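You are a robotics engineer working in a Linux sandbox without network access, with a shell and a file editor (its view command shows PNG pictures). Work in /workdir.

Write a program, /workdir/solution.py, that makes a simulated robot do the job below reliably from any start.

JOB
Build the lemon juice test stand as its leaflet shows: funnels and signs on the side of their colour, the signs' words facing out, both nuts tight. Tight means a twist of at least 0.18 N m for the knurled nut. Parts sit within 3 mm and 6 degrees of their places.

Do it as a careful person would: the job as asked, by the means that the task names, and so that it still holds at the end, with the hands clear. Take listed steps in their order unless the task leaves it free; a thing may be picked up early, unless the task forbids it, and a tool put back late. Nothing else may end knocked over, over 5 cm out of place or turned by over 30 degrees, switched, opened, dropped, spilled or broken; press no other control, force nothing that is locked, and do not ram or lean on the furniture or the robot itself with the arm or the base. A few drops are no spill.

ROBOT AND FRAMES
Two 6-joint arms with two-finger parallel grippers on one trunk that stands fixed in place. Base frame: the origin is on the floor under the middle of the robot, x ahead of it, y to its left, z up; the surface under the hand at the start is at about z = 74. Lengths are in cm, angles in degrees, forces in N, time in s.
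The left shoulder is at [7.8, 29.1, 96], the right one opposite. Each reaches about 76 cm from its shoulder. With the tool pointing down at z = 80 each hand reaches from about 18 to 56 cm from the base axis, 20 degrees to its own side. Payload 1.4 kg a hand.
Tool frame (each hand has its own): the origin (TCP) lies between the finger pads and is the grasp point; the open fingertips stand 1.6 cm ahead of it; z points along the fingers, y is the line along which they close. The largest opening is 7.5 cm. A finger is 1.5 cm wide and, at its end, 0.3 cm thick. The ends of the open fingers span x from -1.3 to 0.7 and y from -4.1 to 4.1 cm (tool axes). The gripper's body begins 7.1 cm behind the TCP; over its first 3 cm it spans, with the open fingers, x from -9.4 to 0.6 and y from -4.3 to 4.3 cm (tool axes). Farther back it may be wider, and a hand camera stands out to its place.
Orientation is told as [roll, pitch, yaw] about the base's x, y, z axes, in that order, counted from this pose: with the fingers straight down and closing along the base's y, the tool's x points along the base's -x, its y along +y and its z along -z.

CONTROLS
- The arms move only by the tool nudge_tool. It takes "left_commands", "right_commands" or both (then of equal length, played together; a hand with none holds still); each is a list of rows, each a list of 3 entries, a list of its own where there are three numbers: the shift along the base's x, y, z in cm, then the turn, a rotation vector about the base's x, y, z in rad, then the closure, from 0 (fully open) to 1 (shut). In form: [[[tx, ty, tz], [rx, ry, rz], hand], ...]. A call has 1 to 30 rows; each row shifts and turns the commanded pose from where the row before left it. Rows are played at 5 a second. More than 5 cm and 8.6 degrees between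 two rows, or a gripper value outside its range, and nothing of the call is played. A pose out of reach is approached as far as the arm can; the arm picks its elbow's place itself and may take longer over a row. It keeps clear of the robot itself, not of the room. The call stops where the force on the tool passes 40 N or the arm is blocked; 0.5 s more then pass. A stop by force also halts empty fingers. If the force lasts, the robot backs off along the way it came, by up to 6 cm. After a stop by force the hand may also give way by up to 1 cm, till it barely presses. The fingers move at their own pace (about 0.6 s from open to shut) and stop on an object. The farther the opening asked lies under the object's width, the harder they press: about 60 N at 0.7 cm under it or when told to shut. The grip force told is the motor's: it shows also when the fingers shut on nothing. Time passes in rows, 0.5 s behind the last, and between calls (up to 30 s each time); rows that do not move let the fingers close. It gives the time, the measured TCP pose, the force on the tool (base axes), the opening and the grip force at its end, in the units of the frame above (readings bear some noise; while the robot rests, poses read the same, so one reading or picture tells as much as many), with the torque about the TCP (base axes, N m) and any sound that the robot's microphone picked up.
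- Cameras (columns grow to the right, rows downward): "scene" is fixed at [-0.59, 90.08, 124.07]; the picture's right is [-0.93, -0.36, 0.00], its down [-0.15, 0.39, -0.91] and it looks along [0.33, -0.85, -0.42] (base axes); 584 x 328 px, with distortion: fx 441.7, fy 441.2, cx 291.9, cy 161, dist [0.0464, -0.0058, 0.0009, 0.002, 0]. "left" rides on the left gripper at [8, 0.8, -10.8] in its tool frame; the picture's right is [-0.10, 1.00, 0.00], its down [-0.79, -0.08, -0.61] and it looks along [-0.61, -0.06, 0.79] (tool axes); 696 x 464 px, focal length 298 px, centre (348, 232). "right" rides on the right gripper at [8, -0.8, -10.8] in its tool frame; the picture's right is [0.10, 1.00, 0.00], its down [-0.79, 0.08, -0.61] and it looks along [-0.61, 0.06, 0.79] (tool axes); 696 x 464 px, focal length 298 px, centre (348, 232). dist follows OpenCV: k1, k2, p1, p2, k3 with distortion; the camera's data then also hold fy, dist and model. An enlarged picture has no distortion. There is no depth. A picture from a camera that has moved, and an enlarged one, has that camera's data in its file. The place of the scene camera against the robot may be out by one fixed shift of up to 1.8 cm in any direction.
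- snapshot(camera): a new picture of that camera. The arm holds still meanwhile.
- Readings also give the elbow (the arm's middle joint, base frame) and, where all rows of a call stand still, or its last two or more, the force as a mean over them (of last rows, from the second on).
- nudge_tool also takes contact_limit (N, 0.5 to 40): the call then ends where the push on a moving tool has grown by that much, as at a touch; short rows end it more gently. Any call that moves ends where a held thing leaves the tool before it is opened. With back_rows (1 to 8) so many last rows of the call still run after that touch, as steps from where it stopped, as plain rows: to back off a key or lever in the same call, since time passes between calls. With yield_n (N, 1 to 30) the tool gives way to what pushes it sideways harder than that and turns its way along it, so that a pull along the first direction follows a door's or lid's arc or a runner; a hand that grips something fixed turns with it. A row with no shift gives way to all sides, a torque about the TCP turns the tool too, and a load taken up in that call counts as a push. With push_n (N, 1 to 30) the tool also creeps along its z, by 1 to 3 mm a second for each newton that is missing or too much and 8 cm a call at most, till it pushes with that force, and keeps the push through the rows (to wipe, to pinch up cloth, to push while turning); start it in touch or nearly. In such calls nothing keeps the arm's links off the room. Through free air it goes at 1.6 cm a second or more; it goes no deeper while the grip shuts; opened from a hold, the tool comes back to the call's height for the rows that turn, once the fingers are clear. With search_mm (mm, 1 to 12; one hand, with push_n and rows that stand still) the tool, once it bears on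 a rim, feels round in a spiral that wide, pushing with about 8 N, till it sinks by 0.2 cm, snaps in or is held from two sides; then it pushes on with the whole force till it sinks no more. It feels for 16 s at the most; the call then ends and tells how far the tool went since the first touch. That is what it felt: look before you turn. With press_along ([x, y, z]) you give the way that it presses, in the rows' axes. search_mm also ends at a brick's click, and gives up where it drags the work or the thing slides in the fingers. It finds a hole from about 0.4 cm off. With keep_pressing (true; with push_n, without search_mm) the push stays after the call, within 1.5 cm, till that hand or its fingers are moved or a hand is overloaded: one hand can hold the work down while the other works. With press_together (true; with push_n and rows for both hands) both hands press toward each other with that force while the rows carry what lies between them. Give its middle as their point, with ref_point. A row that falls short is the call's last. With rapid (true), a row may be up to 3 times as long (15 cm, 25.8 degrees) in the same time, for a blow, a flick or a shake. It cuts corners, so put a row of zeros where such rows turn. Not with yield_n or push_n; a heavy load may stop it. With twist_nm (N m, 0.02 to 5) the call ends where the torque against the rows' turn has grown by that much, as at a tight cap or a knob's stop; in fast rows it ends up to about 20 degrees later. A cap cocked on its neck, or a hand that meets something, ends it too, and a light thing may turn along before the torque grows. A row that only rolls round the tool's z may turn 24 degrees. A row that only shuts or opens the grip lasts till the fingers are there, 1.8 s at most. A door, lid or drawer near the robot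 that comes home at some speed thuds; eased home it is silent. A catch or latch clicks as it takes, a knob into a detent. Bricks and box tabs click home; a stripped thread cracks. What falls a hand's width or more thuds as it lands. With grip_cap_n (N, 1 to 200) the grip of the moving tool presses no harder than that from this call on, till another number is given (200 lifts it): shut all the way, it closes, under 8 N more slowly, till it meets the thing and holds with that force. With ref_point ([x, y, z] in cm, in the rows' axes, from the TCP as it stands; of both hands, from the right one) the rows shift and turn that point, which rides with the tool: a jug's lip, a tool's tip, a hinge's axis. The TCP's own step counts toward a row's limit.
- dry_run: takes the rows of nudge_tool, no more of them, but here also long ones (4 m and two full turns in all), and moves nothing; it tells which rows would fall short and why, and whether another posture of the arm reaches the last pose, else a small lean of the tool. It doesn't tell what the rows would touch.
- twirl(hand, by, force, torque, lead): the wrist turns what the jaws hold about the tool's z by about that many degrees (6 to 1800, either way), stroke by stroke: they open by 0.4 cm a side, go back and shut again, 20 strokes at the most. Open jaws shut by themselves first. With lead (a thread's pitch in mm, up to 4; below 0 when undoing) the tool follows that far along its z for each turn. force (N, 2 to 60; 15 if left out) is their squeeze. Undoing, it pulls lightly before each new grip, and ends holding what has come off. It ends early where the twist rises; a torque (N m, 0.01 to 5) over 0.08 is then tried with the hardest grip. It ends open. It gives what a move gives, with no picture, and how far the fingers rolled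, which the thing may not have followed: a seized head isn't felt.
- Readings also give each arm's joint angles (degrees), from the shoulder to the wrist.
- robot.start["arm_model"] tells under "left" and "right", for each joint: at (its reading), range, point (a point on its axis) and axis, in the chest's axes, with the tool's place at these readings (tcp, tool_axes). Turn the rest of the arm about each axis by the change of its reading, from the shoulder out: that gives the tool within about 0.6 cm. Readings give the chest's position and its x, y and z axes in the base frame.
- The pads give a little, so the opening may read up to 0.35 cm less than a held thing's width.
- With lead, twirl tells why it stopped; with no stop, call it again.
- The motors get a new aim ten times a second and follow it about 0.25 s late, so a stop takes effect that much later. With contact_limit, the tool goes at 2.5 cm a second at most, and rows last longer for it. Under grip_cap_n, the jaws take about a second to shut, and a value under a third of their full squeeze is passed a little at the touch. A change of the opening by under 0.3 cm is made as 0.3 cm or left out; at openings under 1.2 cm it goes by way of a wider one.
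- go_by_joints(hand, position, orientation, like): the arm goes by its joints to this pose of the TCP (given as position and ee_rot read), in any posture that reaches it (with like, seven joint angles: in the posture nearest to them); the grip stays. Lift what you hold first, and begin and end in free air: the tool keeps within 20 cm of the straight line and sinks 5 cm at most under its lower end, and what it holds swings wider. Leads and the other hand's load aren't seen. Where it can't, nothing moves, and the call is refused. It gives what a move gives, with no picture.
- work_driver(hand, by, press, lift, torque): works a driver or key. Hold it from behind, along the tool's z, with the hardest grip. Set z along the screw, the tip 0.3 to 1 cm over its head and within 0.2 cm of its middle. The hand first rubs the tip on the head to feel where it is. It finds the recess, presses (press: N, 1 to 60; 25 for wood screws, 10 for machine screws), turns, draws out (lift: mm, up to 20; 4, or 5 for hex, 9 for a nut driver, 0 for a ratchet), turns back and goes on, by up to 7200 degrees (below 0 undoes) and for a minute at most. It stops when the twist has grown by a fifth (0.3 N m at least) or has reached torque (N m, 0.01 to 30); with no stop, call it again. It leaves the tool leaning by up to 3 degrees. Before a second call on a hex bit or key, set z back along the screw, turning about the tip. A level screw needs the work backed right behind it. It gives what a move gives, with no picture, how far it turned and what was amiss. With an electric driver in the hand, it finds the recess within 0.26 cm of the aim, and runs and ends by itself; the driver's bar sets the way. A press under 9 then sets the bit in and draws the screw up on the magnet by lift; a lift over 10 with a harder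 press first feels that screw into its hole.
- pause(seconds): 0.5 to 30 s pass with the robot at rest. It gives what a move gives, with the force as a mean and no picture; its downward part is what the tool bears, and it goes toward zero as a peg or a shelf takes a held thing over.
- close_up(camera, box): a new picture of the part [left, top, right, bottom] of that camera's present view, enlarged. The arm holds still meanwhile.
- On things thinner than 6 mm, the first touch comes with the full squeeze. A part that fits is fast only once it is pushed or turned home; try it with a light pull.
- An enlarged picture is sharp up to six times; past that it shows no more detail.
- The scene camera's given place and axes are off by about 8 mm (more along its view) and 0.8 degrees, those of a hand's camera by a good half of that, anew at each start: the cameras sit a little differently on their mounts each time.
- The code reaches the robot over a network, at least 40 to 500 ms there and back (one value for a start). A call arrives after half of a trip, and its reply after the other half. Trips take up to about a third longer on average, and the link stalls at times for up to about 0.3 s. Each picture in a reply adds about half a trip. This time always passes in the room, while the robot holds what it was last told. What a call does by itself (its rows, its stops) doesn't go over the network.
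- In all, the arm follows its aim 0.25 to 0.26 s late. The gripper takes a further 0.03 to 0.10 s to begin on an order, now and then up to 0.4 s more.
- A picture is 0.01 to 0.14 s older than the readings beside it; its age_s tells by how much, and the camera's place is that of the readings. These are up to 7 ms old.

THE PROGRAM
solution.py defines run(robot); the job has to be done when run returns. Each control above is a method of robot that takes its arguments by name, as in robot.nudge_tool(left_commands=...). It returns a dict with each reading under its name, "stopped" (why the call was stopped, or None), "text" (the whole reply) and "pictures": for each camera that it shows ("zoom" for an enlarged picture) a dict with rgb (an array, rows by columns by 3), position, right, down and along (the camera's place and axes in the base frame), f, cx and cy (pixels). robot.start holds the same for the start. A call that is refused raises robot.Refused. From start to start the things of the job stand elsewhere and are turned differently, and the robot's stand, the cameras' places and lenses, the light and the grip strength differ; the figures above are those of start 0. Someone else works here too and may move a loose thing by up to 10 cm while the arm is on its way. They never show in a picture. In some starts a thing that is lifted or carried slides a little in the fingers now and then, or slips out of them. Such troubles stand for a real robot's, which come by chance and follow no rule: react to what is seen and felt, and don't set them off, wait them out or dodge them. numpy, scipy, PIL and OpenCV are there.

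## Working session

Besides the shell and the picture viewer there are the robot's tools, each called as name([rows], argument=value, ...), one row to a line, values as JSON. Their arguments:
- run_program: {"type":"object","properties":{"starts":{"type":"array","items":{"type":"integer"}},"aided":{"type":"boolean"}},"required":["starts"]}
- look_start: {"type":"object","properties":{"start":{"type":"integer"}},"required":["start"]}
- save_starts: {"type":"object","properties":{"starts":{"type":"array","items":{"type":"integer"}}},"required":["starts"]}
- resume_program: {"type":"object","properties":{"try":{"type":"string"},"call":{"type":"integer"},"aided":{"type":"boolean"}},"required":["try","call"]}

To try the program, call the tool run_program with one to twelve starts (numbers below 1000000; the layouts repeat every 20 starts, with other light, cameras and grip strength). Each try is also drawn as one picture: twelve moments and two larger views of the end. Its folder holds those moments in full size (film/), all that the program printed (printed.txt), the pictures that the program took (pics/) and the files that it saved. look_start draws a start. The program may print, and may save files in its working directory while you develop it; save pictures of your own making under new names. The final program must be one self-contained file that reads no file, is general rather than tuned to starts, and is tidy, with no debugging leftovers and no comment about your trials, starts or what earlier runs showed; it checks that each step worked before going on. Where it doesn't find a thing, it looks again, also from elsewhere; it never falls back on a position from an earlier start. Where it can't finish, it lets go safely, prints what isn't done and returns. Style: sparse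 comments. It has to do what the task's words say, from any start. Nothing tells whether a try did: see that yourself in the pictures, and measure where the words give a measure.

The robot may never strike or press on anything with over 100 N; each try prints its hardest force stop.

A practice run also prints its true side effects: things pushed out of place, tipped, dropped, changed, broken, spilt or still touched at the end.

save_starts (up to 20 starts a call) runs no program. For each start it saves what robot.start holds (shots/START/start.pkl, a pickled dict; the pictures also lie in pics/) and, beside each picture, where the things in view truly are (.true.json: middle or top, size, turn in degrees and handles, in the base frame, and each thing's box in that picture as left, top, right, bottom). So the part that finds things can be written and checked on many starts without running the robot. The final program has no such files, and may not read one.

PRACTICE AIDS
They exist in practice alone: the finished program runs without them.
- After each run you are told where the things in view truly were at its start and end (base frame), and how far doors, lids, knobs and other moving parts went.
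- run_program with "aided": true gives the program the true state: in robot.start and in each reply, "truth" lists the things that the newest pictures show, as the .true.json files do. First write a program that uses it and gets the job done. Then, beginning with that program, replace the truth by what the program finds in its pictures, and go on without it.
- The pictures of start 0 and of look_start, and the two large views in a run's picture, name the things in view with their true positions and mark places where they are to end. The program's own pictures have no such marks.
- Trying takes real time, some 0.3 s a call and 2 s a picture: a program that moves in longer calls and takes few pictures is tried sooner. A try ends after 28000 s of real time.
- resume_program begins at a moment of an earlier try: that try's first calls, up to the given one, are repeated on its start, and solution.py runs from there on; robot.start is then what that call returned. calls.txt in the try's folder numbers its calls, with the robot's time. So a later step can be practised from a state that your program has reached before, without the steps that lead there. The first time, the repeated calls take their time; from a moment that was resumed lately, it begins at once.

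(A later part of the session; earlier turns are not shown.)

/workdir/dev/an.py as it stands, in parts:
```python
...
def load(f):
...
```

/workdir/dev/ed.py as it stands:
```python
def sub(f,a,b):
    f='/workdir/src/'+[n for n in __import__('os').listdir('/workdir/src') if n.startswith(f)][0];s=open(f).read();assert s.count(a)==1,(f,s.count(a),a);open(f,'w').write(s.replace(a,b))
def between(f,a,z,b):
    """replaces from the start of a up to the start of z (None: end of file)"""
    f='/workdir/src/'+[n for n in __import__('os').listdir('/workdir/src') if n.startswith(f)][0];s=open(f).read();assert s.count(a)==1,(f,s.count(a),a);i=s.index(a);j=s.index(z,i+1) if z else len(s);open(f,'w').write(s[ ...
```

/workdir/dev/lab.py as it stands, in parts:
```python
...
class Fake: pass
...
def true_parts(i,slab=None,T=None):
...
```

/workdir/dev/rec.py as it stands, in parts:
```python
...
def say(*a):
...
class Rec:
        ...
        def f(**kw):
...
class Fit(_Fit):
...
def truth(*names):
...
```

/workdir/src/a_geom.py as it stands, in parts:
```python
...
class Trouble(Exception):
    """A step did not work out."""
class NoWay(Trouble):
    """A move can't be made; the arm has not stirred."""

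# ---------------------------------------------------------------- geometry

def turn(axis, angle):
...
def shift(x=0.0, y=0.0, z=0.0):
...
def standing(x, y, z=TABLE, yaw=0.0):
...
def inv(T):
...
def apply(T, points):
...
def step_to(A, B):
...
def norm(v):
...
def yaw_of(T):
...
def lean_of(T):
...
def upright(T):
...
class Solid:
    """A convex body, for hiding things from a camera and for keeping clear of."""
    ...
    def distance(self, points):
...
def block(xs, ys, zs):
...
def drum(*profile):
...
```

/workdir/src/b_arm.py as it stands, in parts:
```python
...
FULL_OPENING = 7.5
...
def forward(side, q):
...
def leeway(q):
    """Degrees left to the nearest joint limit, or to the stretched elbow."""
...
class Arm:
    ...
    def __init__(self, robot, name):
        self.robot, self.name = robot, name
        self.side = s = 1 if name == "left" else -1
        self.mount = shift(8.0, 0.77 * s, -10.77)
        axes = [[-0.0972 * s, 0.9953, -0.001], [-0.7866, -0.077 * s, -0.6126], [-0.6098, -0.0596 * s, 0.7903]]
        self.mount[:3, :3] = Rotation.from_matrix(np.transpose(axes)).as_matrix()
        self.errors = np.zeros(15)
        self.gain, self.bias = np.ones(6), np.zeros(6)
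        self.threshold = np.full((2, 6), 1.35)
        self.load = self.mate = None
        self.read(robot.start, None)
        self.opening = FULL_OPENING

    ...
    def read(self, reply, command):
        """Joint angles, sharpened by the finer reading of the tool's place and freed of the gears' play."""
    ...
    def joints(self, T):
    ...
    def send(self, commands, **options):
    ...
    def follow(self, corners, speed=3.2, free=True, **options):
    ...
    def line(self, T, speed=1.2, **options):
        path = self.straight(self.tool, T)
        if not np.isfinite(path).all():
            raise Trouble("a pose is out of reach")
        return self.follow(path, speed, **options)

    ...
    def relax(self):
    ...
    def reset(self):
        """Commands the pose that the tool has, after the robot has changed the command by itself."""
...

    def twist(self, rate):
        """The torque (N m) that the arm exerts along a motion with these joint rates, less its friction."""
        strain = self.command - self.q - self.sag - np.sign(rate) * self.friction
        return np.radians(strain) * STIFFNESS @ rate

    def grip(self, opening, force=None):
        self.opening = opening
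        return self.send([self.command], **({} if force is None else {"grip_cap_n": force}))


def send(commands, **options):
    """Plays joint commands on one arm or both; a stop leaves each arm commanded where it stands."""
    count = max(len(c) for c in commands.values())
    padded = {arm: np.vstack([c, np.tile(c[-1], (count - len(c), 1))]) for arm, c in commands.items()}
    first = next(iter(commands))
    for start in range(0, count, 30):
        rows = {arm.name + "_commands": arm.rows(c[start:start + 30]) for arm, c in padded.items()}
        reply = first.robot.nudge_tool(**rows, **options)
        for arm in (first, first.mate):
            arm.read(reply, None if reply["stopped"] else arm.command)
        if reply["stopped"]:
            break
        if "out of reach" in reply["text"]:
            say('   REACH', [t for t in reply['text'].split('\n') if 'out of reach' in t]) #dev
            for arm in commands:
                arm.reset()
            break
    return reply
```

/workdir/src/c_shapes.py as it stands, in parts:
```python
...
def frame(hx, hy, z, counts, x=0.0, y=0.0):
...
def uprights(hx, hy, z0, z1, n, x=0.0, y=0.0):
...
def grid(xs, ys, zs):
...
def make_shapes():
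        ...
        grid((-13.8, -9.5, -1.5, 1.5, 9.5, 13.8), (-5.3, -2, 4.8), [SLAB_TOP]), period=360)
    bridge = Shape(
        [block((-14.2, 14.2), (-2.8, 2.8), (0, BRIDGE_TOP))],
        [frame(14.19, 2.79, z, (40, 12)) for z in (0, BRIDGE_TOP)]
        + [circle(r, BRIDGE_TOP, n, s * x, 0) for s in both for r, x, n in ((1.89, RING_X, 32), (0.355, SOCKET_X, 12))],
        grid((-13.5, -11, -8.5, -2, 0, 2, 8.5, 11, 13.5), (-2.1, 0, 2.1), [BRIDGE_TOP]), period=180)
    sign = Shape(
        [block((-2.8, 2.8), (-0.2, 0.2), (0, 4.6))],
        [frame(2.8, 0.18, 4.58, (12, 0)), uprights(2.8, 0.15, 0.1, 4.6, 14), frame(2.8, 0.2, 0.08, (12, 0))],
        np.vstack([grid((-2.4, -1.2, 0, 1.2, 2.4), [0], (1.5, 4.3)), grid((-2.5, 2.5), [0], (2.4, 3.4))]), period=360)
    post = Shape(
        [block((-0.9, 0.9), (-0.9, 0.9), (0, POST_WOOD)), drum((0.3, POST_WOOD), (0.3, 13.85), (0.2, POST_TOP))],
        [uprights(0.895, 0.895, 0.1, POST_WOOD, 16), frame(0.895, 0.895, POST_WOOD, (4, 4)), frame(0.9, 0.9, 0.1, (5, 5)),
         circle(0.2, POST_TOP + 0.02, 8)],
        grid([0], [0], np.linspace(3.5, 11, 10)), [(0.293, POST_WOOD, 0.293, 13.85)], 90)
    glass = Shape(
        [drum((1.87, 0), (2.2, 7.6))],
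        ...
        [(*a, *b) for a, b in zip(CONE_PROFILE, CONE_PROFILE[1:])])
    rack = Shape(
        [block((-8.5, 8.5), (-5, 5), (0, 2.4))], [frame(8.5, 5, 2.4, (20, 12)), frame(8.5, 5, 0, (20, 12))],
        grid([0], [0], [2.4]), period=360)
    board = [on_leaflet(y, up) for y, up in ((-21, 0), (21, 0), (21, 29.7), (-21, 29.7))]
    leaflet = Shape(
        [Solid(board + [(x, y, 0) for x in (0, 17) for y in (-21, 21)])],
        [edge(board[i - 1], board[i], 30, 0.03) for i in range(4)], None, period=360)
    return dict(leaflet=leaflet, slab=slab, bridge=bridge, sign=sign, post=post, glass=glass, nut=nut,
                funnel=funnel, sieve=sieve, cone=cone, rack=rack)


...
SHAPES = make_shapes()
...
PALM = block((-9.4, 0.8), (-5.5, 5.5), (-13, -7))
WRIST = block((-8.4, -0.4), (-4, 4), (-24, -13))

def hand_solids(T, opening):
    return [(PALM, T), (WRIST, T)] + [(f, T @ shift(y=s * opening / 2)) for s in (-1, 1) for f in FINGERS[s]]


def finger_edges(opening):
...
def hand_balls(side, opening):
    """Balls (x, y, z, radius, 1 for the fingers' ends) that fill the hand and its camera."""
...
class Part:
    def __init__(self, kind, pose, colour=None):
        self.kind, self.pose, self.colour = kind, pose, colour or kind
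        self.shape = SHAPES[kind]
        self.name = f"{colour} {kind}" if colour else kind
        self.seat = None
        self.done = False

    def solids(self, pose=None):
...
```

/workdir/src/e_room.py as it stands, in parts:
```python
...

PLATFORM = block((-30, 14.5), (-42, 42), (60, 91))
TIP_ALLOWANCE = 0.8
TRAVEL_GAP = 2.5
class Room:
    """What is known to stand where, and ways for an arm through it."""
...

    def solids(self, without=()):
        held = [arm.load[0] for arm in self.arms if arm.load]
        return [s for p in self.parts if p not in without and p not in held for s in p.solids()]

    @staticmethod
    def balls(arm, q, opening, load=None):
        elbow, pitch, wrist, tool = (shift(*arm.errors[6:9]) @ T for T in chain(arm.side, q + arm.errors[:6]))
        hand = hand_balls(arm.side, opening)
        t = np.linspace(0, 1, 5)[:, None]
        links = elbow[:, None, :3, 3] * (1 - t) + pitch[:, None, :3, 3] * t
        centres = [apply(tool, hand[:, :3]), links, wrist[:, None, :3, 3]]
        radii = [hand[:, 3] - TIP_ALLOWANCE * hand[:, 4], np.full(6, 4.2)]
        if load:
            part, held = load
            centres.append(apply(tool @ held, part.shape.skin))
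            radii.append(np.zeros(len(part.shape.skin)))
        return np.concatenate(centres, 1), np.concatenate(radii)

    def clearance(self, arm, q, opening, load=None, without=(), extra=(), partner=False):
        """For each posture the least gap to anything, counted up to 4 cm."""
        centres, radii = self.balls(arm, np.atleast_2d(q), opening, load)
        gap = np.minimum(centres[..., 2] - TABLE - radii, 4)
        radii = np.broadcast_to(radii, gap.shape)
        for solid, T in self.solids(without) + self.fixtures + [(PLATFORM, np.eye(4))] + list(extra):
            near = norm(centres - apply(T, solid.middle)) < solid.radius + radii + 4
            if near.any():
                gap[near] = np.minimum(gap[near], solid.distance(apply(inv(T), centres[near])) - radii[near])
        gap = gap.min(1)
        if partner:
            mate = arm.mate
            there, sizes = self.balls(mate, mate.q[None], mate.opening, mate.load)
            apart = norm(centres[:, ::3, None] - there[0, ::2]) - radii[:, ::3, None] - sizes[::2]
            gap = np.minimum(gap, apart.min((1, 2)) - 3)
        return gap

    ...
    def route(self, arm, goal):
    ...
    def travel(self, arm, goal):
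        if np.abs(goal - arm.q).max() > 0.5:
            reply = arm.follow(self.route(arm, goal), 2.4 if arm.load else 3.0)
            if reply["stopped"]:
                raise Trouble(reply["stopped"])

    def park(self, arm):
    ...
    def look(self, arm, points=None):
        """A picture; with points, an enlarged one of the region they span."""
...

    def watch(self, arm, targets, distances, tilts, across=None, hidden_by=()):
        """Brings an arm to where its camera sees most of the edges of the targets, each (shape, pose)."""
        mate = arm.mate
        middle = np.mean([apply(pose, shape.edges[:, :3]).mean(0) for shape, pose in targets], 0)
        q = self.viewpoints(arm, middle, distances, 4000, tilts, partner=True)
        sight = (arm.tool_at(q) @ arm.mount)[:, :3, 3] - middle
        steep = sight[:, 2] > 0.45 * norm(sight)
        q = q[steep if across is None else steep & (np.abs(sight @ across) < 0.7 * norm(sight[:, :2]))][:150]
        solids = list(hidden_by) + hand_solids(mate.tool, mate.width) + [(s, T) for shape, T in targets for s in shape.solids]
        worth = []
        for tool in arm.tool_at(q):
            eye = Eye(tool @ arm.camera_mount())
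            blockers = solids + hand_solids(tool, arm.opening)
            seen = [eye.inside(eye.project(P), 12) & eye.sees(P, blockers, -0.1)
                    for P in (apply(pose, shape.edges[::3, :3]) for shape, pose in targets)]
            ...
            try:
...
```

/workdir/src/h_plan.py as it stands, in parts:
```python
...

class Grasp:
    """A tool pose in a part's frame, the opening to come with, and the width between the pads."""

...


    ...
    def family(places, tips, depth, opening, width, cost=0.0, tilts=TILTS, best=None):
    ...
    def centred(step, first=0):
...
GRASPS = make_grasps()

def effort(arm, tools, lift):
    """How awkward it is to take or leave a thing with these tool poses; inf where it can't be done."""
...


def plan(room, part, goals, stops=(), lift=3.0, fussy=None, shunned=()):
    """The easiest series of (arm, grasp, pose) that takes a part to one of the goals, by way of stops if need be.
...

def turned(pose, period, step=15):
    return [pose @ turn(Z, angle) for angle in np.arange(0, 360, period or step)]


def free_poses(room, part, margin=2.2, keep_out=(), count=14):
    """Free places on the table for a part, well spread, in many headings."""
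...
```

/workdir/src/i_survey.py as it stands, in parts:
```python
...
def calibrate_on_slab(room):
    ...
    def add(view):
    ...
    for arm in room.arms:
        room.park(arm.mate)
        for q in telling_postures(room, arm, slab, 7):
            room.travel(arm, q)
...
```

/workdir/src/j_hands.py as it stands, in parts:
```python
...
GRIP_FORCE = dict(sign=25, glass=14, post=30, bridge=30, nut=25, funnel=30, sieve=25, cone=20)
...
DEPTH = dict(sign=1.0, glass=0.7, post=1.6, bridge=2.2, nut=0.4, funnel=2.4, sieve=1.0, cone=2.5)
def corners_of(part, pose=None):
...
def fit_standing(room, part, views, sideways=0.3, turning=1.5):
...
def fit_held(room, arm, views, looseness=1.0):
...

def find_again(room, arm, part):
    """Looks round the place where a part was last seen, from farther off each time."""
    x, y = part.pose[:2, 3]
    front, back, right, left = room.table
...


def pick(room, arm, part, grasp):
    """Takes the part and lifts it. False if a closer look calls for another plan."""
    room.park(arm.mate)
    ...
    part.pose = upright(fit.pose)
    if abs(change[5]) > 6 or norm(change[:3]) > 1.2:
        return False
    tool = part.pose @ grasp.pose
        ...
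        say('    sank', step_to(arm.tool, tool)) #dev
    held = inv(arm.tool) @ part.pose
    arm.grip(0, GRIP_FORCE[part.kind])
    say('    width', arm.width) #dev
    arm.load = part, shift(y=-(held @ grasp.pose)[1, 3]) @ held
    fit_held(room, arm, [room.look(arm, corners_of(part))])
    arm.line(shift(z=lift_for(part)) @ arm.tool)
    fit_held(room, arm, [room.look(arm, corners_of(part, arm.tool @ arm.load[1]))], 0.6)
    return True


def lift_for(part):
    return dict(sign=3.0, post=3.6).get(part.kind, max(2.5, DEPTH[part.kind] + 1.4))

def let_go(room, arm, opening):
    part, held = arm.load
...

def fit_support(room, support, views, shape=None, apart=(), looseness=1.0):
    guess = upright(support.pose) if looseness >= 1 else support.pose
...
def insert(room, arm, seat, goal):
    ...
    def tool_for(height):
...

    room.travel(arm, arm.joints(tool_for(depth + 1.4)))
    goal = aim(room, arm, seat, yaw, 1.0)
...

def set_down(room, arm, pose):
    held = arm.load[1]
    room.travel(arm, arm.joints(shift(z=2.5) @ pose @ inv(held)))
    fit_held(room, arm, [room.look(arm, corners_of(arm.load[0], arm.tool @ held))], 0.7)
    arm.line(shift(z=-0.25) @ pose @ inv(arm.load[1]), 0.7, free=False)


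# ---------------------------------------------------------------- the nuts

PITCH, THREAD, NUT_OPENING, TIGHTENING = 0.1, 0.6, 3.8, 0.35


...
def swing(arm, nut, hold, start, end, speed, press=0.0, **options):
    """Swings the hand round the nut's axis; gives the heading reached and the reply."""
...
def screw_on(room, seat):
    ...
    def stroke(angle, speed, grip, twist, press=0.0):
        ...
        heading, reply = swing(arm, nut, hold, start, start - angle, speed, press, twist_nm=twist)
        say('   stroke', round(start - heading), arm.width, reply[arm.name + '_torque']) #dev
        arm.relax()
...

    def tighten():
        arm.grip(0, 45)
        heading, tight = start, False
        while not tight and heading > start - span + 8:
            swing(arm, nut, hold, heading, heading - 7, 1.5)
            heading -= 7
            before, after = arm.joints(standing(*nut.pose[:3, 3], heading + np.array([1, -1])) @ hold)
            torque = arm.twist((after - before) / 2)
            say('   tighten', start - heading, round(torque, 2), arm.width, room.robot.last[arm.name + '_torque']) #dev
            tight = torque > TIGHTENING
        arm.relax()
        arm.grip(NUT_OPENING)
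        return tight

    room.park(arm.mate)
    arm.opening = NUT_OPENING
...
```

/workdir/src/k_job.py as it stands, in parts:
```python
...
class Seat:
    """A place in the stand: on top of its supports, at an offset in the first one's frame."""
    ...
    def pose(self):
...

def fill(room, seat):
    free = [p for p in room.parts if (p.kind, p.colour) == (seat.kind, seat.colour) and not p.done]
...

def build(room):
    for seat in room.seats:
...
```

```bash
cd /workdir && cp -r src /tmp/src_032 && python3 - <<'E'
exec(open('/workdir/dev/ed.py').read())
# --- geometry / arm
sub('a_','''# ---------------------------------------------------------------- geometry''','''class Dropped(Trouble):
    """The part has left the fingers."""


# ---------------------------------------------------------------- geometry''')
sub('b_','self.load = self.mate = None','self.load = self.grasp = self.mate = None')
between('b_','    def twist(self, rate)','    def grip(','')
between('b_','def send(commands',None,'''def send(commands, **options):
    """Plays joint commands on one arm or both; a stop leaves each arm commanded where it stands."""
    arms, count = list(commands), max(len(c) for c in commands.values())
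    paths = np.array([np.vstack([arm.command, c, np.tile(c[-1], (count - len(c), 1))]) for arm, c in commands.items()])
    tools = forward(1, paths)
    steps = step_to(tools[:, :-1], tools[:, 1:])
    pieces = np.maximum(norm(steps[..., :3]) / 4.7, norm(steps[..., 3:]) / 8.2).max(0).astype(int) + 1
    paths = np.concatenate([np.linspace(paths[:, i], paths[:, i + 1], n + 1, axis=1)[:, 1:] for i, n in enumerate(pieces)], 1)
    for start in range(0, paths.shape[1], 30):
        rows = {arm.name + "_commands": arm.rows(path[start:start + 30]) for arm, path in zip(arms, paths)}
        reply = arms[0].robot.nudge_tool(**rows, **options)
        for arm in (arms[0], arms[0].mate):
            arm.read(reply, None if reply["stopped"] else arm.command)
        short = "out of reach" in reply["text"]
        if short and not reply["stopped"]:
            say('   REACH', [t for t in reply['text'].split('\\n') if 'out of reach' in t]) #dev
            for arm in arms:
                arm.reset()
        for arm in (arms[0], arms[0].mate):
            if arm.load and ("left the tool" in (reply["stopped"] or "") or arm.width < 0.3 * arm.grasp.width):
                raise Dropped(f"the {arm.load[0].name} has slipped out")
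        if short or reply["stopped"]:
            break
    return reply

''')
sub('b_','raise Trouble("a pose is out of reach")','raise NoWay("a pose is out of reach")')
# --- shapes
sub('c_','[frame(2.8, 0.18, 4.58, (12, 0)), uprights(2.8, 0.15, 0.1, 4.6, 14), frame(2.8, 0.2, 0.08, (12, 0))]','[frame(2.8, 0.195, 4.59, (12, 3)), uprights(2.8, 0.195, 0.1, 4.6, 14), frame(2.8, 0.19, 0.06, (12, 3))]')
sub('c_','''

def hand_solids(T, opening):
    return [(PALM, T), (WRIST, T)] +''','''CAMERA = Solid(np.vstack([grid((7, 10.2), (-2.4, 2.4), (-13.2, -10)), grid([0], (-1.6, 1.6), (-16.5, -14.3))]))


def hand_solids(T, opening):
    return [(PALM, T), (WRIST, T)] +''')
# --- room
sub('e_','PLATFORM = block((-30, 14.5), (-42, 42), (60, 91))','''BODY = [(block((-30, 16.6), (-42, 42), (60, 88)), np.eye(4)), (drum((4, 60), (4, 140)), np.eye(4))]
BODY += [(drum((6.5, 60), (6.5, 100)), shift(6, y)) for y in (-30, 30)]
LINK_SIZES = [5.5, 4.2, 4.0, 4.0, 4.0, 4.2, 4.5]''')
sub('e_','''    def solids(self, without=()):
        held = [arm.load[0] for arm in self.arms if arm.load]
        return [s for p in self.parts if p not in without and p not in held for s in p.solids()]
''','''    def holder(self, part):
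        return next((arm for arm in self.arms if arm.load and arm.load[0] is part), None)

    def solids(self, without=()):
        return [s for p in self.parts if p not in without and not self.holder(p) for s in p.solids()]
''')
sub('e_','''        t = np.linspace(0, 1, 5)[:, None]
        links = elbow[:, None, :3, 3] * (1 - t) + pitch[:, None, :3, 3] * t
        centres = [apply(tool, hand[:, :3]), links, wrist[:, None, :3, 3]]
        radii = [hand[:, 3] - TIP_ALLOWANCE * hand[:, 4], np.full(6, 4.2)]
''','''        centres = [elbow[:, None, :3, 3], apply(pitch, grid([0], [0], (0, -7, -14, -21))), wrist[:, None, :3, 3],
                   apply(elbow, [[0, 0, -8]]), apply(tool, hand[:, :3])]
        radii = [LINK_SIZES, hand[:, 3] - TIP_ALLOWANCE * hand[:, 4]]
''')
sub('e_','without=(), extra=(), partner=False):','without=(), partner=False):')
sub('e_','self.fixtures + [(PLATFORM, np.eye(4))] + list(extra):','self.fixtures + BODY:')
sub('e_','''            apart = norm(centres[:, ::3, None] - there[0, ::2]) - radii[:, ::3, None] - sizes[::2]
            gap = np.minimum(gap, apart.min((1, 2)) - 3)
''','''            mine, theirs = (np.r_[:len(LINK_SIZES), len(LINK_SIZES):n:3] for n in (centres.shape[1], len(sizes)))
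            apart = norm(centres[:, mine, None] - there[0, theirs]) - radii[:, mine, None] - sizes[theirs]
            gap = np.minimum(gap, apart.min((1, 2)) - 2)
''')
sub('e_','''        if np.abs(goal - arm.q).max() > 0.5:
            reply = arm.follow(self.route(arm, goal), 2.4 if arm.load else 3.0)
            if reply["stopped"]:
                raise Trouble(reply["stopped"])
''','''        if not np.isfinite(goal).all():
            raise NoWay("a pose is out of reach")
        if np.abs(goal - arm.q).max() > 0.5:
            reply = arm.follow(self.route(arm, goal), 2.4 if arm.load else 3.0)
            if reply["stopped"] or np.abs(goal - arm.q).max() > 5:
                raise Trouble(reply["stopped"] or "the arm did not get there")
''')
between('e_','\n    def watch(',None,'\n\n')
# --- planner
between('h_','TILTS = ','class Grasp','''TILTS = (-30, -15, 0, 7, 14, 21, 28, 35, 42, 49, 56, 63)
BACK_OFF, STAND_OFF = 4.0, 9.0
AIR = (shift(*np.transpose([(31, 0, 101), (37, 0, 105)]))[:, None] @ np.block([
    [Rotation.random(2500, random_state=0).as_matrix(), np.zeros((2500, 3, 1))],
    [np.zeros((2500, 1, 3)), np.ones((2500, 1, 1))]])).reshape(-1, 4, 4)


''')
sub('h_','''    return dict(
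        sign=family(centred(180, 90), 2.3, 1.8, 7.5, 5.6) + family(centred(180), 2.7, 1.8, 2.2, 0.4, 1.0),
''','''    along = [(x, 0, heading) for x in (-1.6, 0, 1.6) for heading in (0, 180)]
    by_foot = [Grasp(shift(z=4.6) @ turn(Y, 180) @ g.pose, g.opening, g.width)
               for g in family(along, 3.1, 1.5, 2.2, 0.4, tilts=(0, 21, 42, 49))]
    return dict(
        sign=family(centred(180, 90), 2.3, 1.8, 7.5, 5.6) + family(centred(180), 2.7, 1.8, 2.2, 0.4, 1.5) + by_foot,
''')
between('h_','def effort(','def turned(','''def effort(arm, tools, moves, easy_tilt=50):
    """How awkward these tool poses are, with the moves (lift, back) that go with them; inf where out of reach."""
    q = arm.joints(tools)
    room = leeway(q)
    able = room > 1
    for lift, back in moves:
        room[able] = np.minimum(room[able], leeway(arm.joints(shift(z=lift) @ tools[able] @ shift(z=-back))))
    tilt = 180 - lean_of(tools)
    cost = 4 / np.maximum(room, 1) + (tilt / easy_tilt) ** 2 + (q[..., 4] / 60) ** 2 + (q[..., 5] / 150) ** 2 + (q[..., 0] / 90) ** 4
    return np.where(room > 1.5, cost, np.inf)


def passing_costs(givers, takers):
    """For each pair of grasps the cost of handing over from one to the other; inf where the hands would touch."""
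    def gaps(holding, coming):
        balls = np.array([np.vstack([hand_balls(0, g.opening) - [0, 0, back, 0, 0] for back in (0, 1.5, 4, STAND_OFF)]) for g in coming])
        points = apply(np.array([g.pose for g in coming]), balls[..., :3])
        sizes = balls[..., 3] + 1.0 * (1 - balls[..., 4])
        return np.array([np.min([solid.distance(apply(inv(T), points)) - sizes
                                 for solid, T in hand_solids(g.pose, g.width) + [(CAMERA, g.pose)]], (0, 2)) for g in holding])

    gap = np.minimum(gaps(givers, takers), gaps(takers, givers).T)
    facing = np.array([g.pose[:3, 2] for g in givers]) @ np.array([g.pose[:3, 2] for g in takers]).T
    return np.where(gap > 0.45, 5 + facing + 0.7 / np.maximum(gap, 0.1), np.inf)


def meeting(room, part, arm, grasp, offers):
    """A pose in the air at which one arm holds the part and the other has one of the offered poses at it."""
    poses, moves = AIR @ shift(z=-part.shape.height / 2), [(0, STAND_OFF)]
    cost = effort(arm, poses @ grasp.pose, moves, 120)
    poses, cost = poses[np.isfinite(cost)], cost[np.isfinite(cost)]
    cost = cost[:, None] + effort(arm.mate, poses[:, None] @ np.array([g.pose for g in offers]), moves, 120)
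    for n, k in zip(*np.unravel_index(np.argsort(cost, axis=None)[:min(40, np.isfinite(cost).sum())], cost.shape)):
        gap, balls = 4, []
        for hand, g in ((arm, grasp), (arm.mate, offers[k])):
            q = hand.joints(poses[n] @ g.pose @ shift(z=[0, -STAND_OFF]))
            gap = min(gap, room.clearance(hand, q, g.opening, without=[part]).min())
            balls.append(room.balls(hand, q[:1], g.opening))
        (a, size_a), (b, size_b) = balls
        apart, links = norm(a[0, :, None] - b[0]) - size_a[:, None] - size_b, len(LINK_SIZES)
        if gap > TRAVEL_GAP and min(apart[:links].min(), apart[:, :links].min()) > 3:
            return poses[n], offers[k]
    return None


class Planner:
    """Seeks the easiest way to take a part to one of the goals, by way of the table or the other hand if need be.

    A hold is an arm with a grasp; cost rates each hold at each pose: the part's own, the goals and the stops."""

    def __init__(self, room, part, goals, stops):
        self.room, self.part, self.holder = room, part, room.holder(part)
        self.grasps = list(GRASPS[part.kind])
        if self.holder:
            self.grasps.append(Grasp(inv(self.holder.load[1]), self.holder.grasp.opening, self.holder.grasp.width))
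        self.held, self.own = np.array([g.pose for g in self.grasps]), np.array([g.cost for g in self.grasps])
        self.poses, self.first_stop = np.array([part.pose, *goals, *stops]), 1 + len(goals)
        self.cost = np.full((len(self.poses), 2, len(self.grasps)), np.inf)
        self.passing = np.full((2, len(self.grasps), len(self.grasps)), np.inf)
        self.moves, self.checked, self.meetings = [(lift_for(part), 0), (0, BACK_OFF)], set(), {}

    def rate(self, nodes):
        for a, arm in enumerate(self.room.arms):
            self.cost[nodes, a] = effort(arm, self.poses[nodes, None] @ self.held, self.moves) + self.own / 2

    def cheapest(self, changes):
        """The best series of steps (how, pose's index, arm, grasp), each but the last leading to a new hold."""
        cost, count = self.cost, len(self.grasps)
        have = cost[0].copy()
        if self.holder:
            have[:] = np.inf
            have[self.room.arms.index(self.holder), -1] = 0
        trails = {hold: [] if self.holder else [("pick", 0, *hold)] for hold in np.ndindex(have.shape)}
        best = np.inf, []
        for left in range(changes, -1, -1):
            total = have + cost[1:self.first_stop]
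            n, a, g = np.unravel_index(total.argmin(), total.shape)
            if total[n, a, g] < best[0]:
                best = total[n, a, g], trails[a, g] + [("seat", n + 1, a, g)]
            if not left:
                return best
            put = (have + cost).reshape(len(cost), -1)
            put[:self.first_stop] = np.inf
            by_table, by_air = put.min(1)[:, None, None] + cost + 3, (have[:, :, None] + self.passing)[::-1]
            further = {}
            for a, g in trails:
                n, giver = by_table[:, a, g].argmin(), by_air[a, :, g].argmin()
                if by_table[n, a, g] < by_air[a, giver, g]:
                    before = divmod(put[n].argmin(), count)
                    further[a, g] = trails[before] + [("table", n, *before), ("pick", n, a, g)]
                else:
                    further[a, g] = trails[1 - a, giver] + [("air", giver, a, g)]
            have, trails = np.minimum(by_table.min(0), by_air.min(1)), further
            have[:, len(GRASPS[self.part.kind]):] = np.inf

    def holds_up(self, how, n, a, g):
        """Strikes what would touch something in this step; tells if there was nothing new to check."""
        arm = self.room.arms[a]
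        if how == "air":
            if (n, a, g) not in self.meetings:
                self.meetings[n, a, g] = meeting(self.room, self.part, arm.mate, self.grasps[n], [self.grasps[g]])
            if self.meetings[n, a, g] is None:
                self.passing[1 - a, n, g] = np.inf
            return self.meetings[n, a, g] is not None
        if (n, a) in self.checked:
            return True
        self.checked.add((n, a))
        least = np.where(np.arange(len(self.grasps)) < len(GRASPS[self.part.kind]), 0.85, 0.5)
        for opening in {grasp.opening for grasp in self.grasps}:
            for lift, back in [(0, 0)] + self.moves:
                which = np.flatnonzero(np.isfinite(self.cost[n, a]) & [grasp.opening == opening for grasp in self.grasps])
                if len(which):
                    q = arm.joints(shift(z=lift) @ self.poses[n] @ self.held[which] @ shift(z=-back))
                    self.cost[n, a, which[self.room.clearance(arm, q, opening, without=[self.part]) < least[which]]] = np.inf
        return False

    def search(self, changes):
        while True:
            total, steps = self.cheapest(changes)
            if all([self.holds_up(*step) for step in steps]):
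                return total, steps

    def steps(self):
        """A list of (how, arm, grasp, the part's pose)."""
        self.rate(slice(int(bool(self.holder)), self.first_stop))
        if self.part.kind == "nut":
            goals = slice(1, self.first_stop)
            self.cost[goals] += (180 - lean_of(self.poses[goals, None] @ self.held))[:, None] / 2
        total, steps = self.search(0)
        if total > 5 and len(self.poses) > self.first_stop:
            self.rate(slice(self.first_stop, None))
            total, steps = self.search(2)
        if total > (8 if self.part.kind == "sign" else 100):
            self.passing[:] = passing_costs(self.grasps, self.grasps)
            total, steps = self.search(4)
        if not steps:
            raise NoWay(f"no grasp gets the {self.part.name} to its place")
        self.total = total #dev
        return [(how, self.room.arms[a], self.grasps[g], self.meetings[n, a, g][0] if how == "air" else self.poses[n])
                for how, n, a, g in steps]


def lift_for(part):
    return dict(sign=3.0, post=3.6).get(part.kind, max(2.5, DEPTH[part.kind] + 1.4))


''')
between('j_','def lift_for','def let_go','')
E
cat /tmp/t4.py
```

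```text
exec(open('/workdir/dev/lab.py').read())
import sys
def seats(slab):
    S=[]
    for s,c in((1,'red'),(-1,'blue')): S.append(('sign',c,slab@shift(s*SLOT_X,SLOT_Y,1.0)))
    for k,x,z in(('glass',RING_X,1.6),('post',SOCKET_X,.4)):
        for s in(1,-1): S.append((k,None,slab@shift(s*x,ROW_Y,z)))
    S.append(('bridge',None,slab@shift(0,ROW_Y,12.2)))
    for s in(1,-1): S.append(('nut',None,slab@shift(s*SOCKET_X,ROW_Y,14.2)))
    for s,c in((1,'red'),(-1,'blue')): S.append(('funnel',c,slab@shift(s*RING_X,ROW_Y,11.4)))
    for k,z in(('sieve',15.9),('cone',16.5)):
        for s in(1,-1): S.append((k,None,slab@shift(s*RING_X,ROW_Y,z)))
    return S
for i in map(int,sys.argv[1:]):
    r=Fake();r.start=pickle.load(open(f'shots/{i}/start.pkl','rb'));room=Room(r);room.fixtures=[];room.parts=P=true_parts(i)
    b=[p for p in P if p.colour=='blue' and p.kind=='sign'][0];P.append(Part('rack',b.pose@shift(-4.4,3.15,-1.4)))
    slab=[p for p in P if p.kind=='slab'][0];room.table=(slab.pose[0,3]-26,100,-53,56)
    for k,c,T in seats(slab.pose):
        t=time.time();p=min([p for p in P if p.kind==k and not p.done and (c is None or p.colour==c)],key=lambda p:norm(p.pose[:2,3]-T[:2,3]))
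        try:
            pl=plan(room,p,turned(T,p.shape.period),[] if k in('sign','post') else free_poses(room,p),lift=3.5,fussy=(lambda T:(180-lean_of(T))/2) if k=='nut' else None)
            print(i,p.name,round(time.time()-t,1),[(a.name[0],int(180-lean_of(g.pose)+.5),P_[:2,3].round().tolist(),int(leeway(a.joints(P_@g.pose)))) for a,g,P_ in pl])
        except Trouble as e: print(i,p.name,e)
        p.pose=T;p.done=True
```

```bash
cd /workdir && cat > /tmp/t5.py <<'E'
exec(open('/workdir/dev/lab.py').read())
say=lambda *a:None
def setup(i):
    r=Fake();r.start=pickle.load(open(f'shots/{i}/start.pkl','rb'));room=Room(r);P=true_parts(i);P.sort(key=lambda p:p.kind!='slab');room.parts=P
    b=[p for p in P if p.colour=='blue' and p.kind=='sign'][0];P.append(Part('rack',b.pose@shift(-4.4,3.15,-1.4)))
    slab=P[0];room.table=(slab.pose[0,3]-27,100,-53,56);room.fixtures=[(SHAPES['leaflet'].solids[0],standing(slab.pose[0,3]+11,slab.pose[1,3]-3))]
    room.fixtures=[f for f in room.fixtures if min(f[0].distance(apply(inv(f[1]),p.pose[:3,3]+[0,0,2]))-p.shape.radius for p in P if p.kind!='slab')>0]
    room.seats=[Seat(room, kind, side) for kind in ("sign", "glass", "post", "bridge", "nut", "funnel", "sieve", "cone") for side in ((0,) if kind == "bridge" else (1, -1))]
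    return room
if __name__=='__main__':
  for i in map(int,sys.argv[1:]):
    room=setup(i);out=[]
    for seat in room.seats:
        t=time.time();T=seat.pose();p=min([p for p in room.parts if (p.kind,p.colour)==(seat.kind,seat.colour) and not p.done],key=lambda p:norm(p.pose[:2,3]-T[:2,3]))
        try:
            P=Planner(room,p,turned(T,p.shape.period),[] if p.kind=='sign' else free_poses(room,p));pl=P.steps()
            if len(pl)>2 or P.total>4.5: out.append(f'{p.name}{seat.side} {P.total:.1f} {time.time()-t:.0f}s '+' '.join(f'{h[0]}{a.name[0].upper()}{180-lean_of(g.pose):.0f}/{leeway(a.joints(P_@g.pose)):.0f}' for h,a,g,P_ in pl))
        except Trouble as e: out.append(f'!!! {e}')
        p.pose=T;p.done=True;seat.part=p
    print(i,'\n    '.join(out),flush=True)
E
(python3 /tmp/t5.py 3 5 7 8 11 > /tmp/o1.txt 2>&1 & python3 /tmp/t5.py 12 13 15 19 17 > /tmp/o2.txt 2>&1; wait); cat /tmp/o1.txt /tmp/o2.txt
```

```text
3 red sign1 16.4 1s pL21/28 aR131/13 aL131/50 aR21/29 sR21/22
    post1 5.7 0s pL35/21 tL35/38 pR28/34 sR28/13
    nut1 22.2 0s pL7/37 tL7/38 pR35/45 sR35/17
    nut-1 15.0 1s pL28/27 sL28/19
5 red sign1 16.5 1s pL28/21 aR131/9 aL131/50 aR21/29 sR21/21
    post1 6.2 0s pL42/18 tL42/43 pR35/49 sR35/21
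    nut1 19.1 0s pR35/40 sR35/16
    nut-1 12.3 0s pL21/47 sL21/10
    blue funnel-1 8.0 1s pR42/18 tR42/46 pL35/46 sL35/19
7 red sign1 11.8 1s pL21/32 aR180/23 aL42/18 sL42/16
    post1 4.9 0s pL21/18 tL21/27 pR28/38 sR28/17
    nut1 16.0 0s pR28/41 sR28/10
    nut-1 7.6 0s pL14/43 sL14/16
8 red sign1 9.9 1s pL35/40 aR159/29 aL14/15 sL14/23
    blue sign-1 11.3 2s pL21/26 aR180/28 aL42/17 sL42/15
    nut-1 15.4 1s pL7/32 tL7/42 pR21/39 sR21/10
    red funnel1 6.2 1s pR35/33 tR35/50 pL14/36 sL14/24
    blue funnel-1 6.8 1s pR35/38 tR35/49 pL21/38 sL21/15
11 red sign1 10.8 2s pL21/29 aR180/21 aL35/19 sL35/13
    blue sign-1 12.5 1s pL21/30 aR138/12 aL56/4 sL56/5
    !!! no grasp gets the glass to its place
    nut1 15.2 0s pL28/42 sL28/13
    nut-1 12.6 0s pL7/47 tL7/31 pR15/24 sR15/6
    sieve1 5.0 0s pR7/28 tR7/35 pL35/41 sL35/13
12 red sign1 5.2 0s pL49/29 sL49/15
    post1 4.4 0s pL14/19 tL14/41 pR21/47 sR21/23
    nut1 11.5 0s pR21/17 sR21/17
    nut-1 9.0 0s pL15/29 sL15/8
    blue funnel-1 8.7 1s pR49/17 tR49/49 pL35/47 sL35/25
13 red sign1 11.1 2s pL28/27 aR180/26 aL42/17 sL42/17
    blue sign-1 17.5 1s pL21/20 aR131/13 aL131/50 aR49/14 sR49/13
    post-1 6.1 0s pL35/18 tL35/45 pR35/44 sR35/12
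    nut1 18.8 0s pL35/46 sL35/19
    nut-1 26.2 1s pL7/39 tL7/36 pR42/36 sR42/18
    red funnel1 4.7 0s pR56/25 sR56/13
    sieve1 5.6 0s pR7/23 tR7/26 pL42/42 sL42/13
15 red sign1 12.0 1s pL21/21 aR180/23 aL49/37 sL49/7
    post1 5.3 0s pL28/13 tL28/32 pR28/33 sR28/20
    nut1 15.1 0s pR28/43 sR28/15
    nut-1 15.7 0s pL28/46 sL28/11
    red funnel1 6.7 1s pR0/13 tR0/27 pR35/31 sR35/26
    blue funnel-1 7.2 0s pR63/15 sR63/11
19 !!! no grasp gets the glass to its place
    nut1 15.6 0s pR28/45 sR28/11
    nut-1 7.7 0s pL14/35 sL14/14
    sieve-1 4.5 0s pR7/31 tR7/29 pL28/38 sL28/20
    cone-1 4.3 0s pR0/44 tR0/36 pL28/41 sL28/22
17 bridge0 5.0 4s pR0/36 tR0/32 pR28/48 sR28/15
    nut1 10.9 1s pL7/42 tL7/33 pR14/40 sR14/18
    nut-1 13.1 0s pL28/16 tL28/29 pL15/33 sL15/7
```

```bash
cd /workdir && cat > /tmp/t6.py <<'E'
exec(open('/tmp/t5.py').read().split("if __name__")[0])
for i in (11,19):
    room=setup(i)
    print(i,[(p.name,p.pose[:2,3].round(1).tolist()) for p in room.parts if p.kind in('glass','post','rack','slab','nut','sign')])
    for p in room.parts:
        if p.kind!='glass': continue
        G=GRASPS['glass'];T=p.pose@np.array([g.pose for g in G])
        for a in room.arms:
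            e=effort(a,T,[(2.5,0),(0,4)]);ok=np.flatnonzero(np.isfinite(e))
            if len(ok) and len(ok)<25:
                gap=room.clearance(a,a.joints(T[ok]),6.4,without=[p]+[s for s in room.parts if s.kind=='sign'])
                print(a.name,[(int(yaw_of(T[k]@turn(Y,180))),int(180.5-lean_of(T[k])),round(float(leeway(a.joints(T[k])))),round(float(g),1)) for k,g in zip(ok,gap)])
            else: print(a.name,len(ok))
E
python3 /tmp/t6.py
```

```text
11 [('slab', [58.0, -1.2]), ('blue sign', [55.5, 25.6]), ('nut', [41.1, 17.7]), ('nut', [39.2, 35.1]), ('red sign', [55.9, 34.4]), ('post', [61.7, 33.3]), ('post', [61.3, 26.1]), ('glass', [30.5, -6.9]), ('glass', [76.3, 28.4]), ('rack', [58.9, 29.8])]
left 153
right 157
left [(-20, 56, 3, -1.7), (-20, 63, 14, -1.7), (-5, 56, 9, 0.1), (-5, 63, 17, -0.5), (9, 56, 8, -2.2), (10, 63, 16, -2.1), (24, 63, 10, -0.5)]
right 0
19 [('slab', [54.9, 7.7]), ('blue sign', [52.7, 33.9]), ('nut', [34.9, 4.0]), ('nut', [34.0, 33.6]), ('red sign', [55.9, 42.1]), ('post', [61.0, 39.3]), ('post', [58.4, 32.6]), ('glass', [72.7, 42.4]), ('glass', [42.9, 43.0]), ('rack', [57.2, 36.9])]
left [(-19, 56, 10, 0.1), (-19, 63, 17, 0.0), (-3, 49, 8, 0.5), (-3, 56, 17, -0.3), (-3, 63, 23, -1.0), (11, 49, 10, 0.4), (11, 56, 19, -0.1), (11, 63, 24, -1.7), (26, 49, 7, 0.5), (26, 56, 17, -0.0), (26, 63, 22, -0.9), (40, 56, 10, -0.6), (40, 63, 17, -1.1)]
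right 0
left 161
right 0
```

```bash
cd /workdir && python3 - <<'E'
exec(open('/workdir/dev/ed.py').read())
sub('h_','''    def __init__(self, room, part, goals, stops):''','''    def __init__(self, room, part, goals):''')
sub('h_','''        self.poses, self.first_stop = np.array([part.pose, *goals, *stops]), 1 + len(goals)
        self.cost = np.full((len(self.poses), 2, len(self.grasps)), np.inf)
        self.passing = np.full((2, len(self.grasps), len(self.grasps)), np.inf)
        self.moves, self.checked, self.meetings = [(lift_for(part), 0), (0, BACK_OFF)], set(), {}

    def rate(self, nodes):
        for a, arm in enumerate(self.room.arms):
            self.cost[nodes, a] = effort(arm, self.poses[nodes, None] @ self.held, self.moves) + self.own / 2
''','''        self.moves, self.checked, self.meetings = [(lift_for(part), 0), (0, BACK_OFF)], set(), {}
        self.poses, self.first_stop = np.array([part.pose, *goals]), 1 + len(goals)
        self.cost = self.rate(self.poses)
        self.passing = np.full((2, len(self.grasps), len(self.grasps)), np.inf)

    def rate(self, poses):
        tools = poses[:, None] @ self.held
        cost = np.stack([effort(arm, tools, self.moves) + self.own / 2 for arm in self.room.arms], 1)
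        for arm, tool in self.part.setbacks:
            near = (norm(tools[..., :3, 3] - tool[:3, 3]) < 3) & ((tools[..., :3, :3] * tool[:3, :3]).sum((-1, -2)) > 2.95)
            cost[:, self.room.arms.index(arm)] += 3 * near
        return cost
''')
sub('h_','''        self.rate(slice(int(bool(self.holder)), self.first_stop))
        if self.part.kind == "nut":
            goals = slice(1, self.first_stop)
            self.cost[goals] += (180 - lean_of(self.poses[goals, None] @ self.held))[:, None] / 2
        total, steps = self.search(0)
        if total > 5 and len(self.poses) > self.first_stop:
            self.rate(slice(self.first_stop, None))
            total, steps = self.search(2)
''','''        if self.part.kind == "nut":
            self.cost[1:] += (180 - lean_of(self.poses[1:, None] @ self.held))[:, None] / 4
        total, steps = self.search(0)
        stops = free_poses(self.room, self.part) if total > 5 and self.part.kind != "sign" else []
        if stops:
            self.poses, self.cost = np.vstack([self.poses, stops]), np.vstack([self.cost, self.rate(np.array(stops))])
            total, steps = self.search(2)
''')
sub('c_','''        self.seat = None
        self.done = False
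''','''        self.done = self.keyed = False
        self.setbacks = []
''')
sub('j_','''    """Takes the part and lifts it. False if a closer look calls for another plan."""''','''    """Takes the part and lifts it, unless a closer look calls for another plan."""''')
sub('j_','''        find_again(room, arm, part)
        return False
    change''','''        return find_again(room, arm, part)
    change''')
sub('j_','''norm(change[:3]) > 1.2:
        return False''','''norm(change[:3]) > 1.2:
        return''')
sub('j_','''    held = inv(arm.tool) @ part.pose
    arm.grip(0, GRIP_FORCE[part.kind])
    say('    width', arm.width) #dev
    arm.load = part, shift(y=-(held @ grasp.pose)[1, 3]) @ held
    fit_held(room, arm, [room.look(arm, corners_of(part))])
    arm.line(shift(z=lift_for(part)) @ arm.tool)
    fit_held(room, arm, [room.look(arm, corners_of(part, arm.tool @ arm.load[1]))], 0.6)
    return True
''','''    close_on(arm, part, grasp, part.pose)
    look_at_held(room, arm)
    arm.line(shift(z=lift_for(part)) @ arm.tool)
    look_at_held(room, arm, 0.6)


def hand_over(room, part, taker, grasp, pose):
    giver = taker.mate
    room.park(taker)
    room.travel(giver, giver.joints(pose @ inv(giver.load[1])))
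    look_at_held(room, giver, 0.7)
    pose, taker.opening = giver.tool @ giver.load[1], grasp.opening
    room.travel(taker, taker.joints(pose @ grasp.pose @ shift(z=-STAND_OFF)))
    for back, doubt in ((3.5, 0.5), (1.5, 0.15), (0, 0.1)):
        view = room.look(taker, np.vstack([corners_of(part, shift(d, d, d) @ pose) for d in (-doubt, doubt)]))
        view.hands = hand_solids(taker.tool, taker.width) + hand_solids(pose @ inv(giver.load[1]), giver.width)
        fit = Fit(part.shape, pose, doubt * np.array([1, 1, 1, 4, 4, 4]), [view])
        say('    offered', round(fit.match, 2), round(fit.weakest, 2), fit.count, step_to(pose, fit.pose)) #dev
        if not fit.good and back > 1:
            taker.line(pose @ grasp.pose @ shift(z=-STAND_OFF))
            raise Trouble(f"the {part.name} can't be made out in the other hand")
        pose = fit.pose if fit.good else pose
        taker.line(pose @ grasp.pose @ shift(z=-back), 0.8)
        say('    came', step_to(taker.tool, pose @ grasp.pose @ shift(z=-back))) #dev
    close_on(taker, part, grasp, pose)
    giver.load = None
    giver.grip(giver.grasp.opening)
    giver.line(giver.tool @ shift(z=-STAND_OFF))
    look_at_held(room, taker, 1.5)
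''')
sub('j_','''def find_again(room, arm, part):''','''def look_at_held(room, arm, looseness=1.0):
    return fit_held(room, arm, [room.look(arm, corners_of(arm.load[0], arm.tool @ arm.load[1]))], looseness)


def close_on(arm, part, grasp, pose):
    held = inv(arm.tool) @ pose
    arm.grip(0, GRIP_FORCE[part.kind])
    say('    width', arm.width) #dev
    if not max(grasp.width - 0.6, 0.4 * grasp.width) < arm.width < grasp.width + 0.4:
        arm.grip(grasp.opening)
        arm.line(arm.tool @ shift(z=-BACK_OFF))
        raise Trouble(f"the fingers missed the {part.name}")
    arm.load, arm.grasp = (part, shift(y=-(held @ grasp.pose)[1, 3]) @ held), grasp


def find_again(room, arm, part):''')
between('j_','def let_go','def fit_support','''def let_go(room, arm):
    part, held = arm.load
    arm.relax()
    part.pose = upright(arm.tool @ held)
    arm.load = None
    arm.grip(arm.grasp.opening)
    arm.line(arm.tool @ shift(z=-BACK_OFF))
    fit = fit_standing(room, part, [room.look(arm, corners_of(part))])
    if fit.good:
        part.pose = fit.pose
    return fit


''')
sub('j_','''    room.travel(arm, arm.joints(tool_for(depth + 1.4)))''','''    room.park(arm.mate)
    room.travel(arm, arm.joints(tool_for(depth + 1.4)))''')
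between('j_','def set_down','# ------','''def set_down(room, arm, pose):
    room.park(arm.mate)
    room.travel(arm, arm.joints(shift(z=2.5) @ pose @ inv(arm.load[1])))
    look_at_held(room, arm, 0.7)
    arm.line(shift(z=0.3) @ pose @ inv(arm.load[1]), 0.7)
    arm.line(shift(z=-0.3) @ pose @ inv(arm.load[1]), 0.5, free=False)
    say('    set', step_to(pose, arm.tool @ arm.load[1])) #dev
    let_go(room, arm)


''')
sub('j_','0.1, 0.6, 3.8, 0.35','0.1, 0.6, 3.8, 0.3')
sub('j_','''        say('   stroke', round''','''        if not reply["stopped"]:
            idling.append(reply[arm.name + "_torque"][Z])
        say('   stroke', round''')
between('j_','    def tighten():','    room.park(arm.mate)\n    arm.opening = NUT','''    def tighten():
        """Turns in short steps till the wrist reads enough more than it did while the nut ran free."""
        arm.grip(0, 60)
        heading, torque = start, 0
        while torque < TIGHTENING and heading > start - span + 8:
            _, reply = swing(arm, nut, hold, heading, heading - 8, 1.5)
            heading -= 8
            torque = reply[arm.name + "_torque"][Z] - np.median(idling)
            say('   tighten', start - heading, round(torque, 2), arm.width); truth('nut') #dev
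        arm.relax()
        arm.grip(NUT_OPENING)
        return torque >= TIGHTENING

    idling = [0.1]
''')
between('k_','def fill(','def build','''def step_on(room, part, goals, seat=None):
    """Takes the next step toward one of the goals, in a seat or on the table; tells if the part is there."""
    steps = Planner(room, part, goals).steps()
    how, arm, grasp, pose = steps[0]
    say(room.robot.t, len(room.robot.log), part.name, [(h, a.name, round(180 - lean_of(g.pose)), T[:2, 3]) for h, a, g, T in steps]) #dev
    try:
        if how == "pick":
            pick(room, arm, part, grasp)
        elif how == "air":
            hand_over(room, part, arm, grasp, pose)
        elif how == "table" or not seat:
            set_down(room, arm, pose)
        else:
            insert(room, arm, seat, pose)
            let_go(room, arm)
            say('    result', step_to(seat.pose(), part.pose)); truth(part.kind) #dev
    except Dropped:
        arm = room.holder(part)
        say('    DROP', (arm.tool @ arm.load[1])[:3, 3]); truth(part.kind) #dev
        part.pose, arm.load = standing(*(arm.tool @ arm.load[1])[:2, 3]), None
        arm.grip(FULL_OPENING)
        find_again(room, arm, part)
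        return False
    except Trouble as trouble:
        say('    TROUBLE', trouble) #dev
        part.setbacks.append((arm, pose @ grasp.pose))
        return False
    return how == "seat"


def make_way(room, part, goals):
    """Moves aside the nearest loose part that keeps the hands from this one."""
    parts = room.parts
    loose = [p for p in parts if p is not part and not p.done and p.kind not in ("slab", "rack", "sign")]
    loose.sort(key=lambda p: norm(p.pose[:2, 3] - part.pose[:2, 3]))
    for count, other in enumerate(loose[:4]):
        room.parts = [p for p in parts if p not in loose[:count + 1]]
        try:
            Planner(room, part, goals).steps()
        except NoWay:
            continue
        finally:
            room.parts = parts
        places = free_poses(room, other, keep_out=[(drum((20, 0), (20, 9)), upright(part.pose))])
        if places and any(step_on(room, other, places) for _ in range(8)):
            return
    raise Trouble(f"no grasp gets the {part.name} to its place")


def fill(room, seat):
    free = [p for p in room.parts if (p.kind, p.colour) == (seat.kind, seat.colour) and not p.done]
    part = min(free, key=lambda p: norm(p.pose[:2, 3] - seat.pose()[:2, 3]))
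    for _ in range(20):
        goals = turned(seat.pose(), part.shape.period)
        try:
            if step_on(room, part, goals, seat):
                part.done, seat.part = True, part
                return
        except NoWay:
            make_way(room, part, goals)
    raise Trouble(f"the {part.name} could not be put in its place")


''')
E
sed -i 's/P=Planner(room,p,turned(T,p.shape.period),.*);pl=/P=Planner(room,p,turned(T,p.shape.period));pl=/' /tmp/t5.py
cat > dev/n4.py <<'E'
_build=build
def build(room):
    room.seats=[s for s in room.seats if s.kind in ('sign','glass','post')]
    _build(room)
E
python3 /tmp/t5.py 7; python3 mk.py dev/n4.py
```

```text
7 red sign1 11.8 2s pL21/32 aR180/23 aL42/18 sL42/16
    post1 4.9 0s pL21/18 tL21/27 pR28/38 sR28/17
    nut1 9.0 0s pR28/41 sR28/10
```

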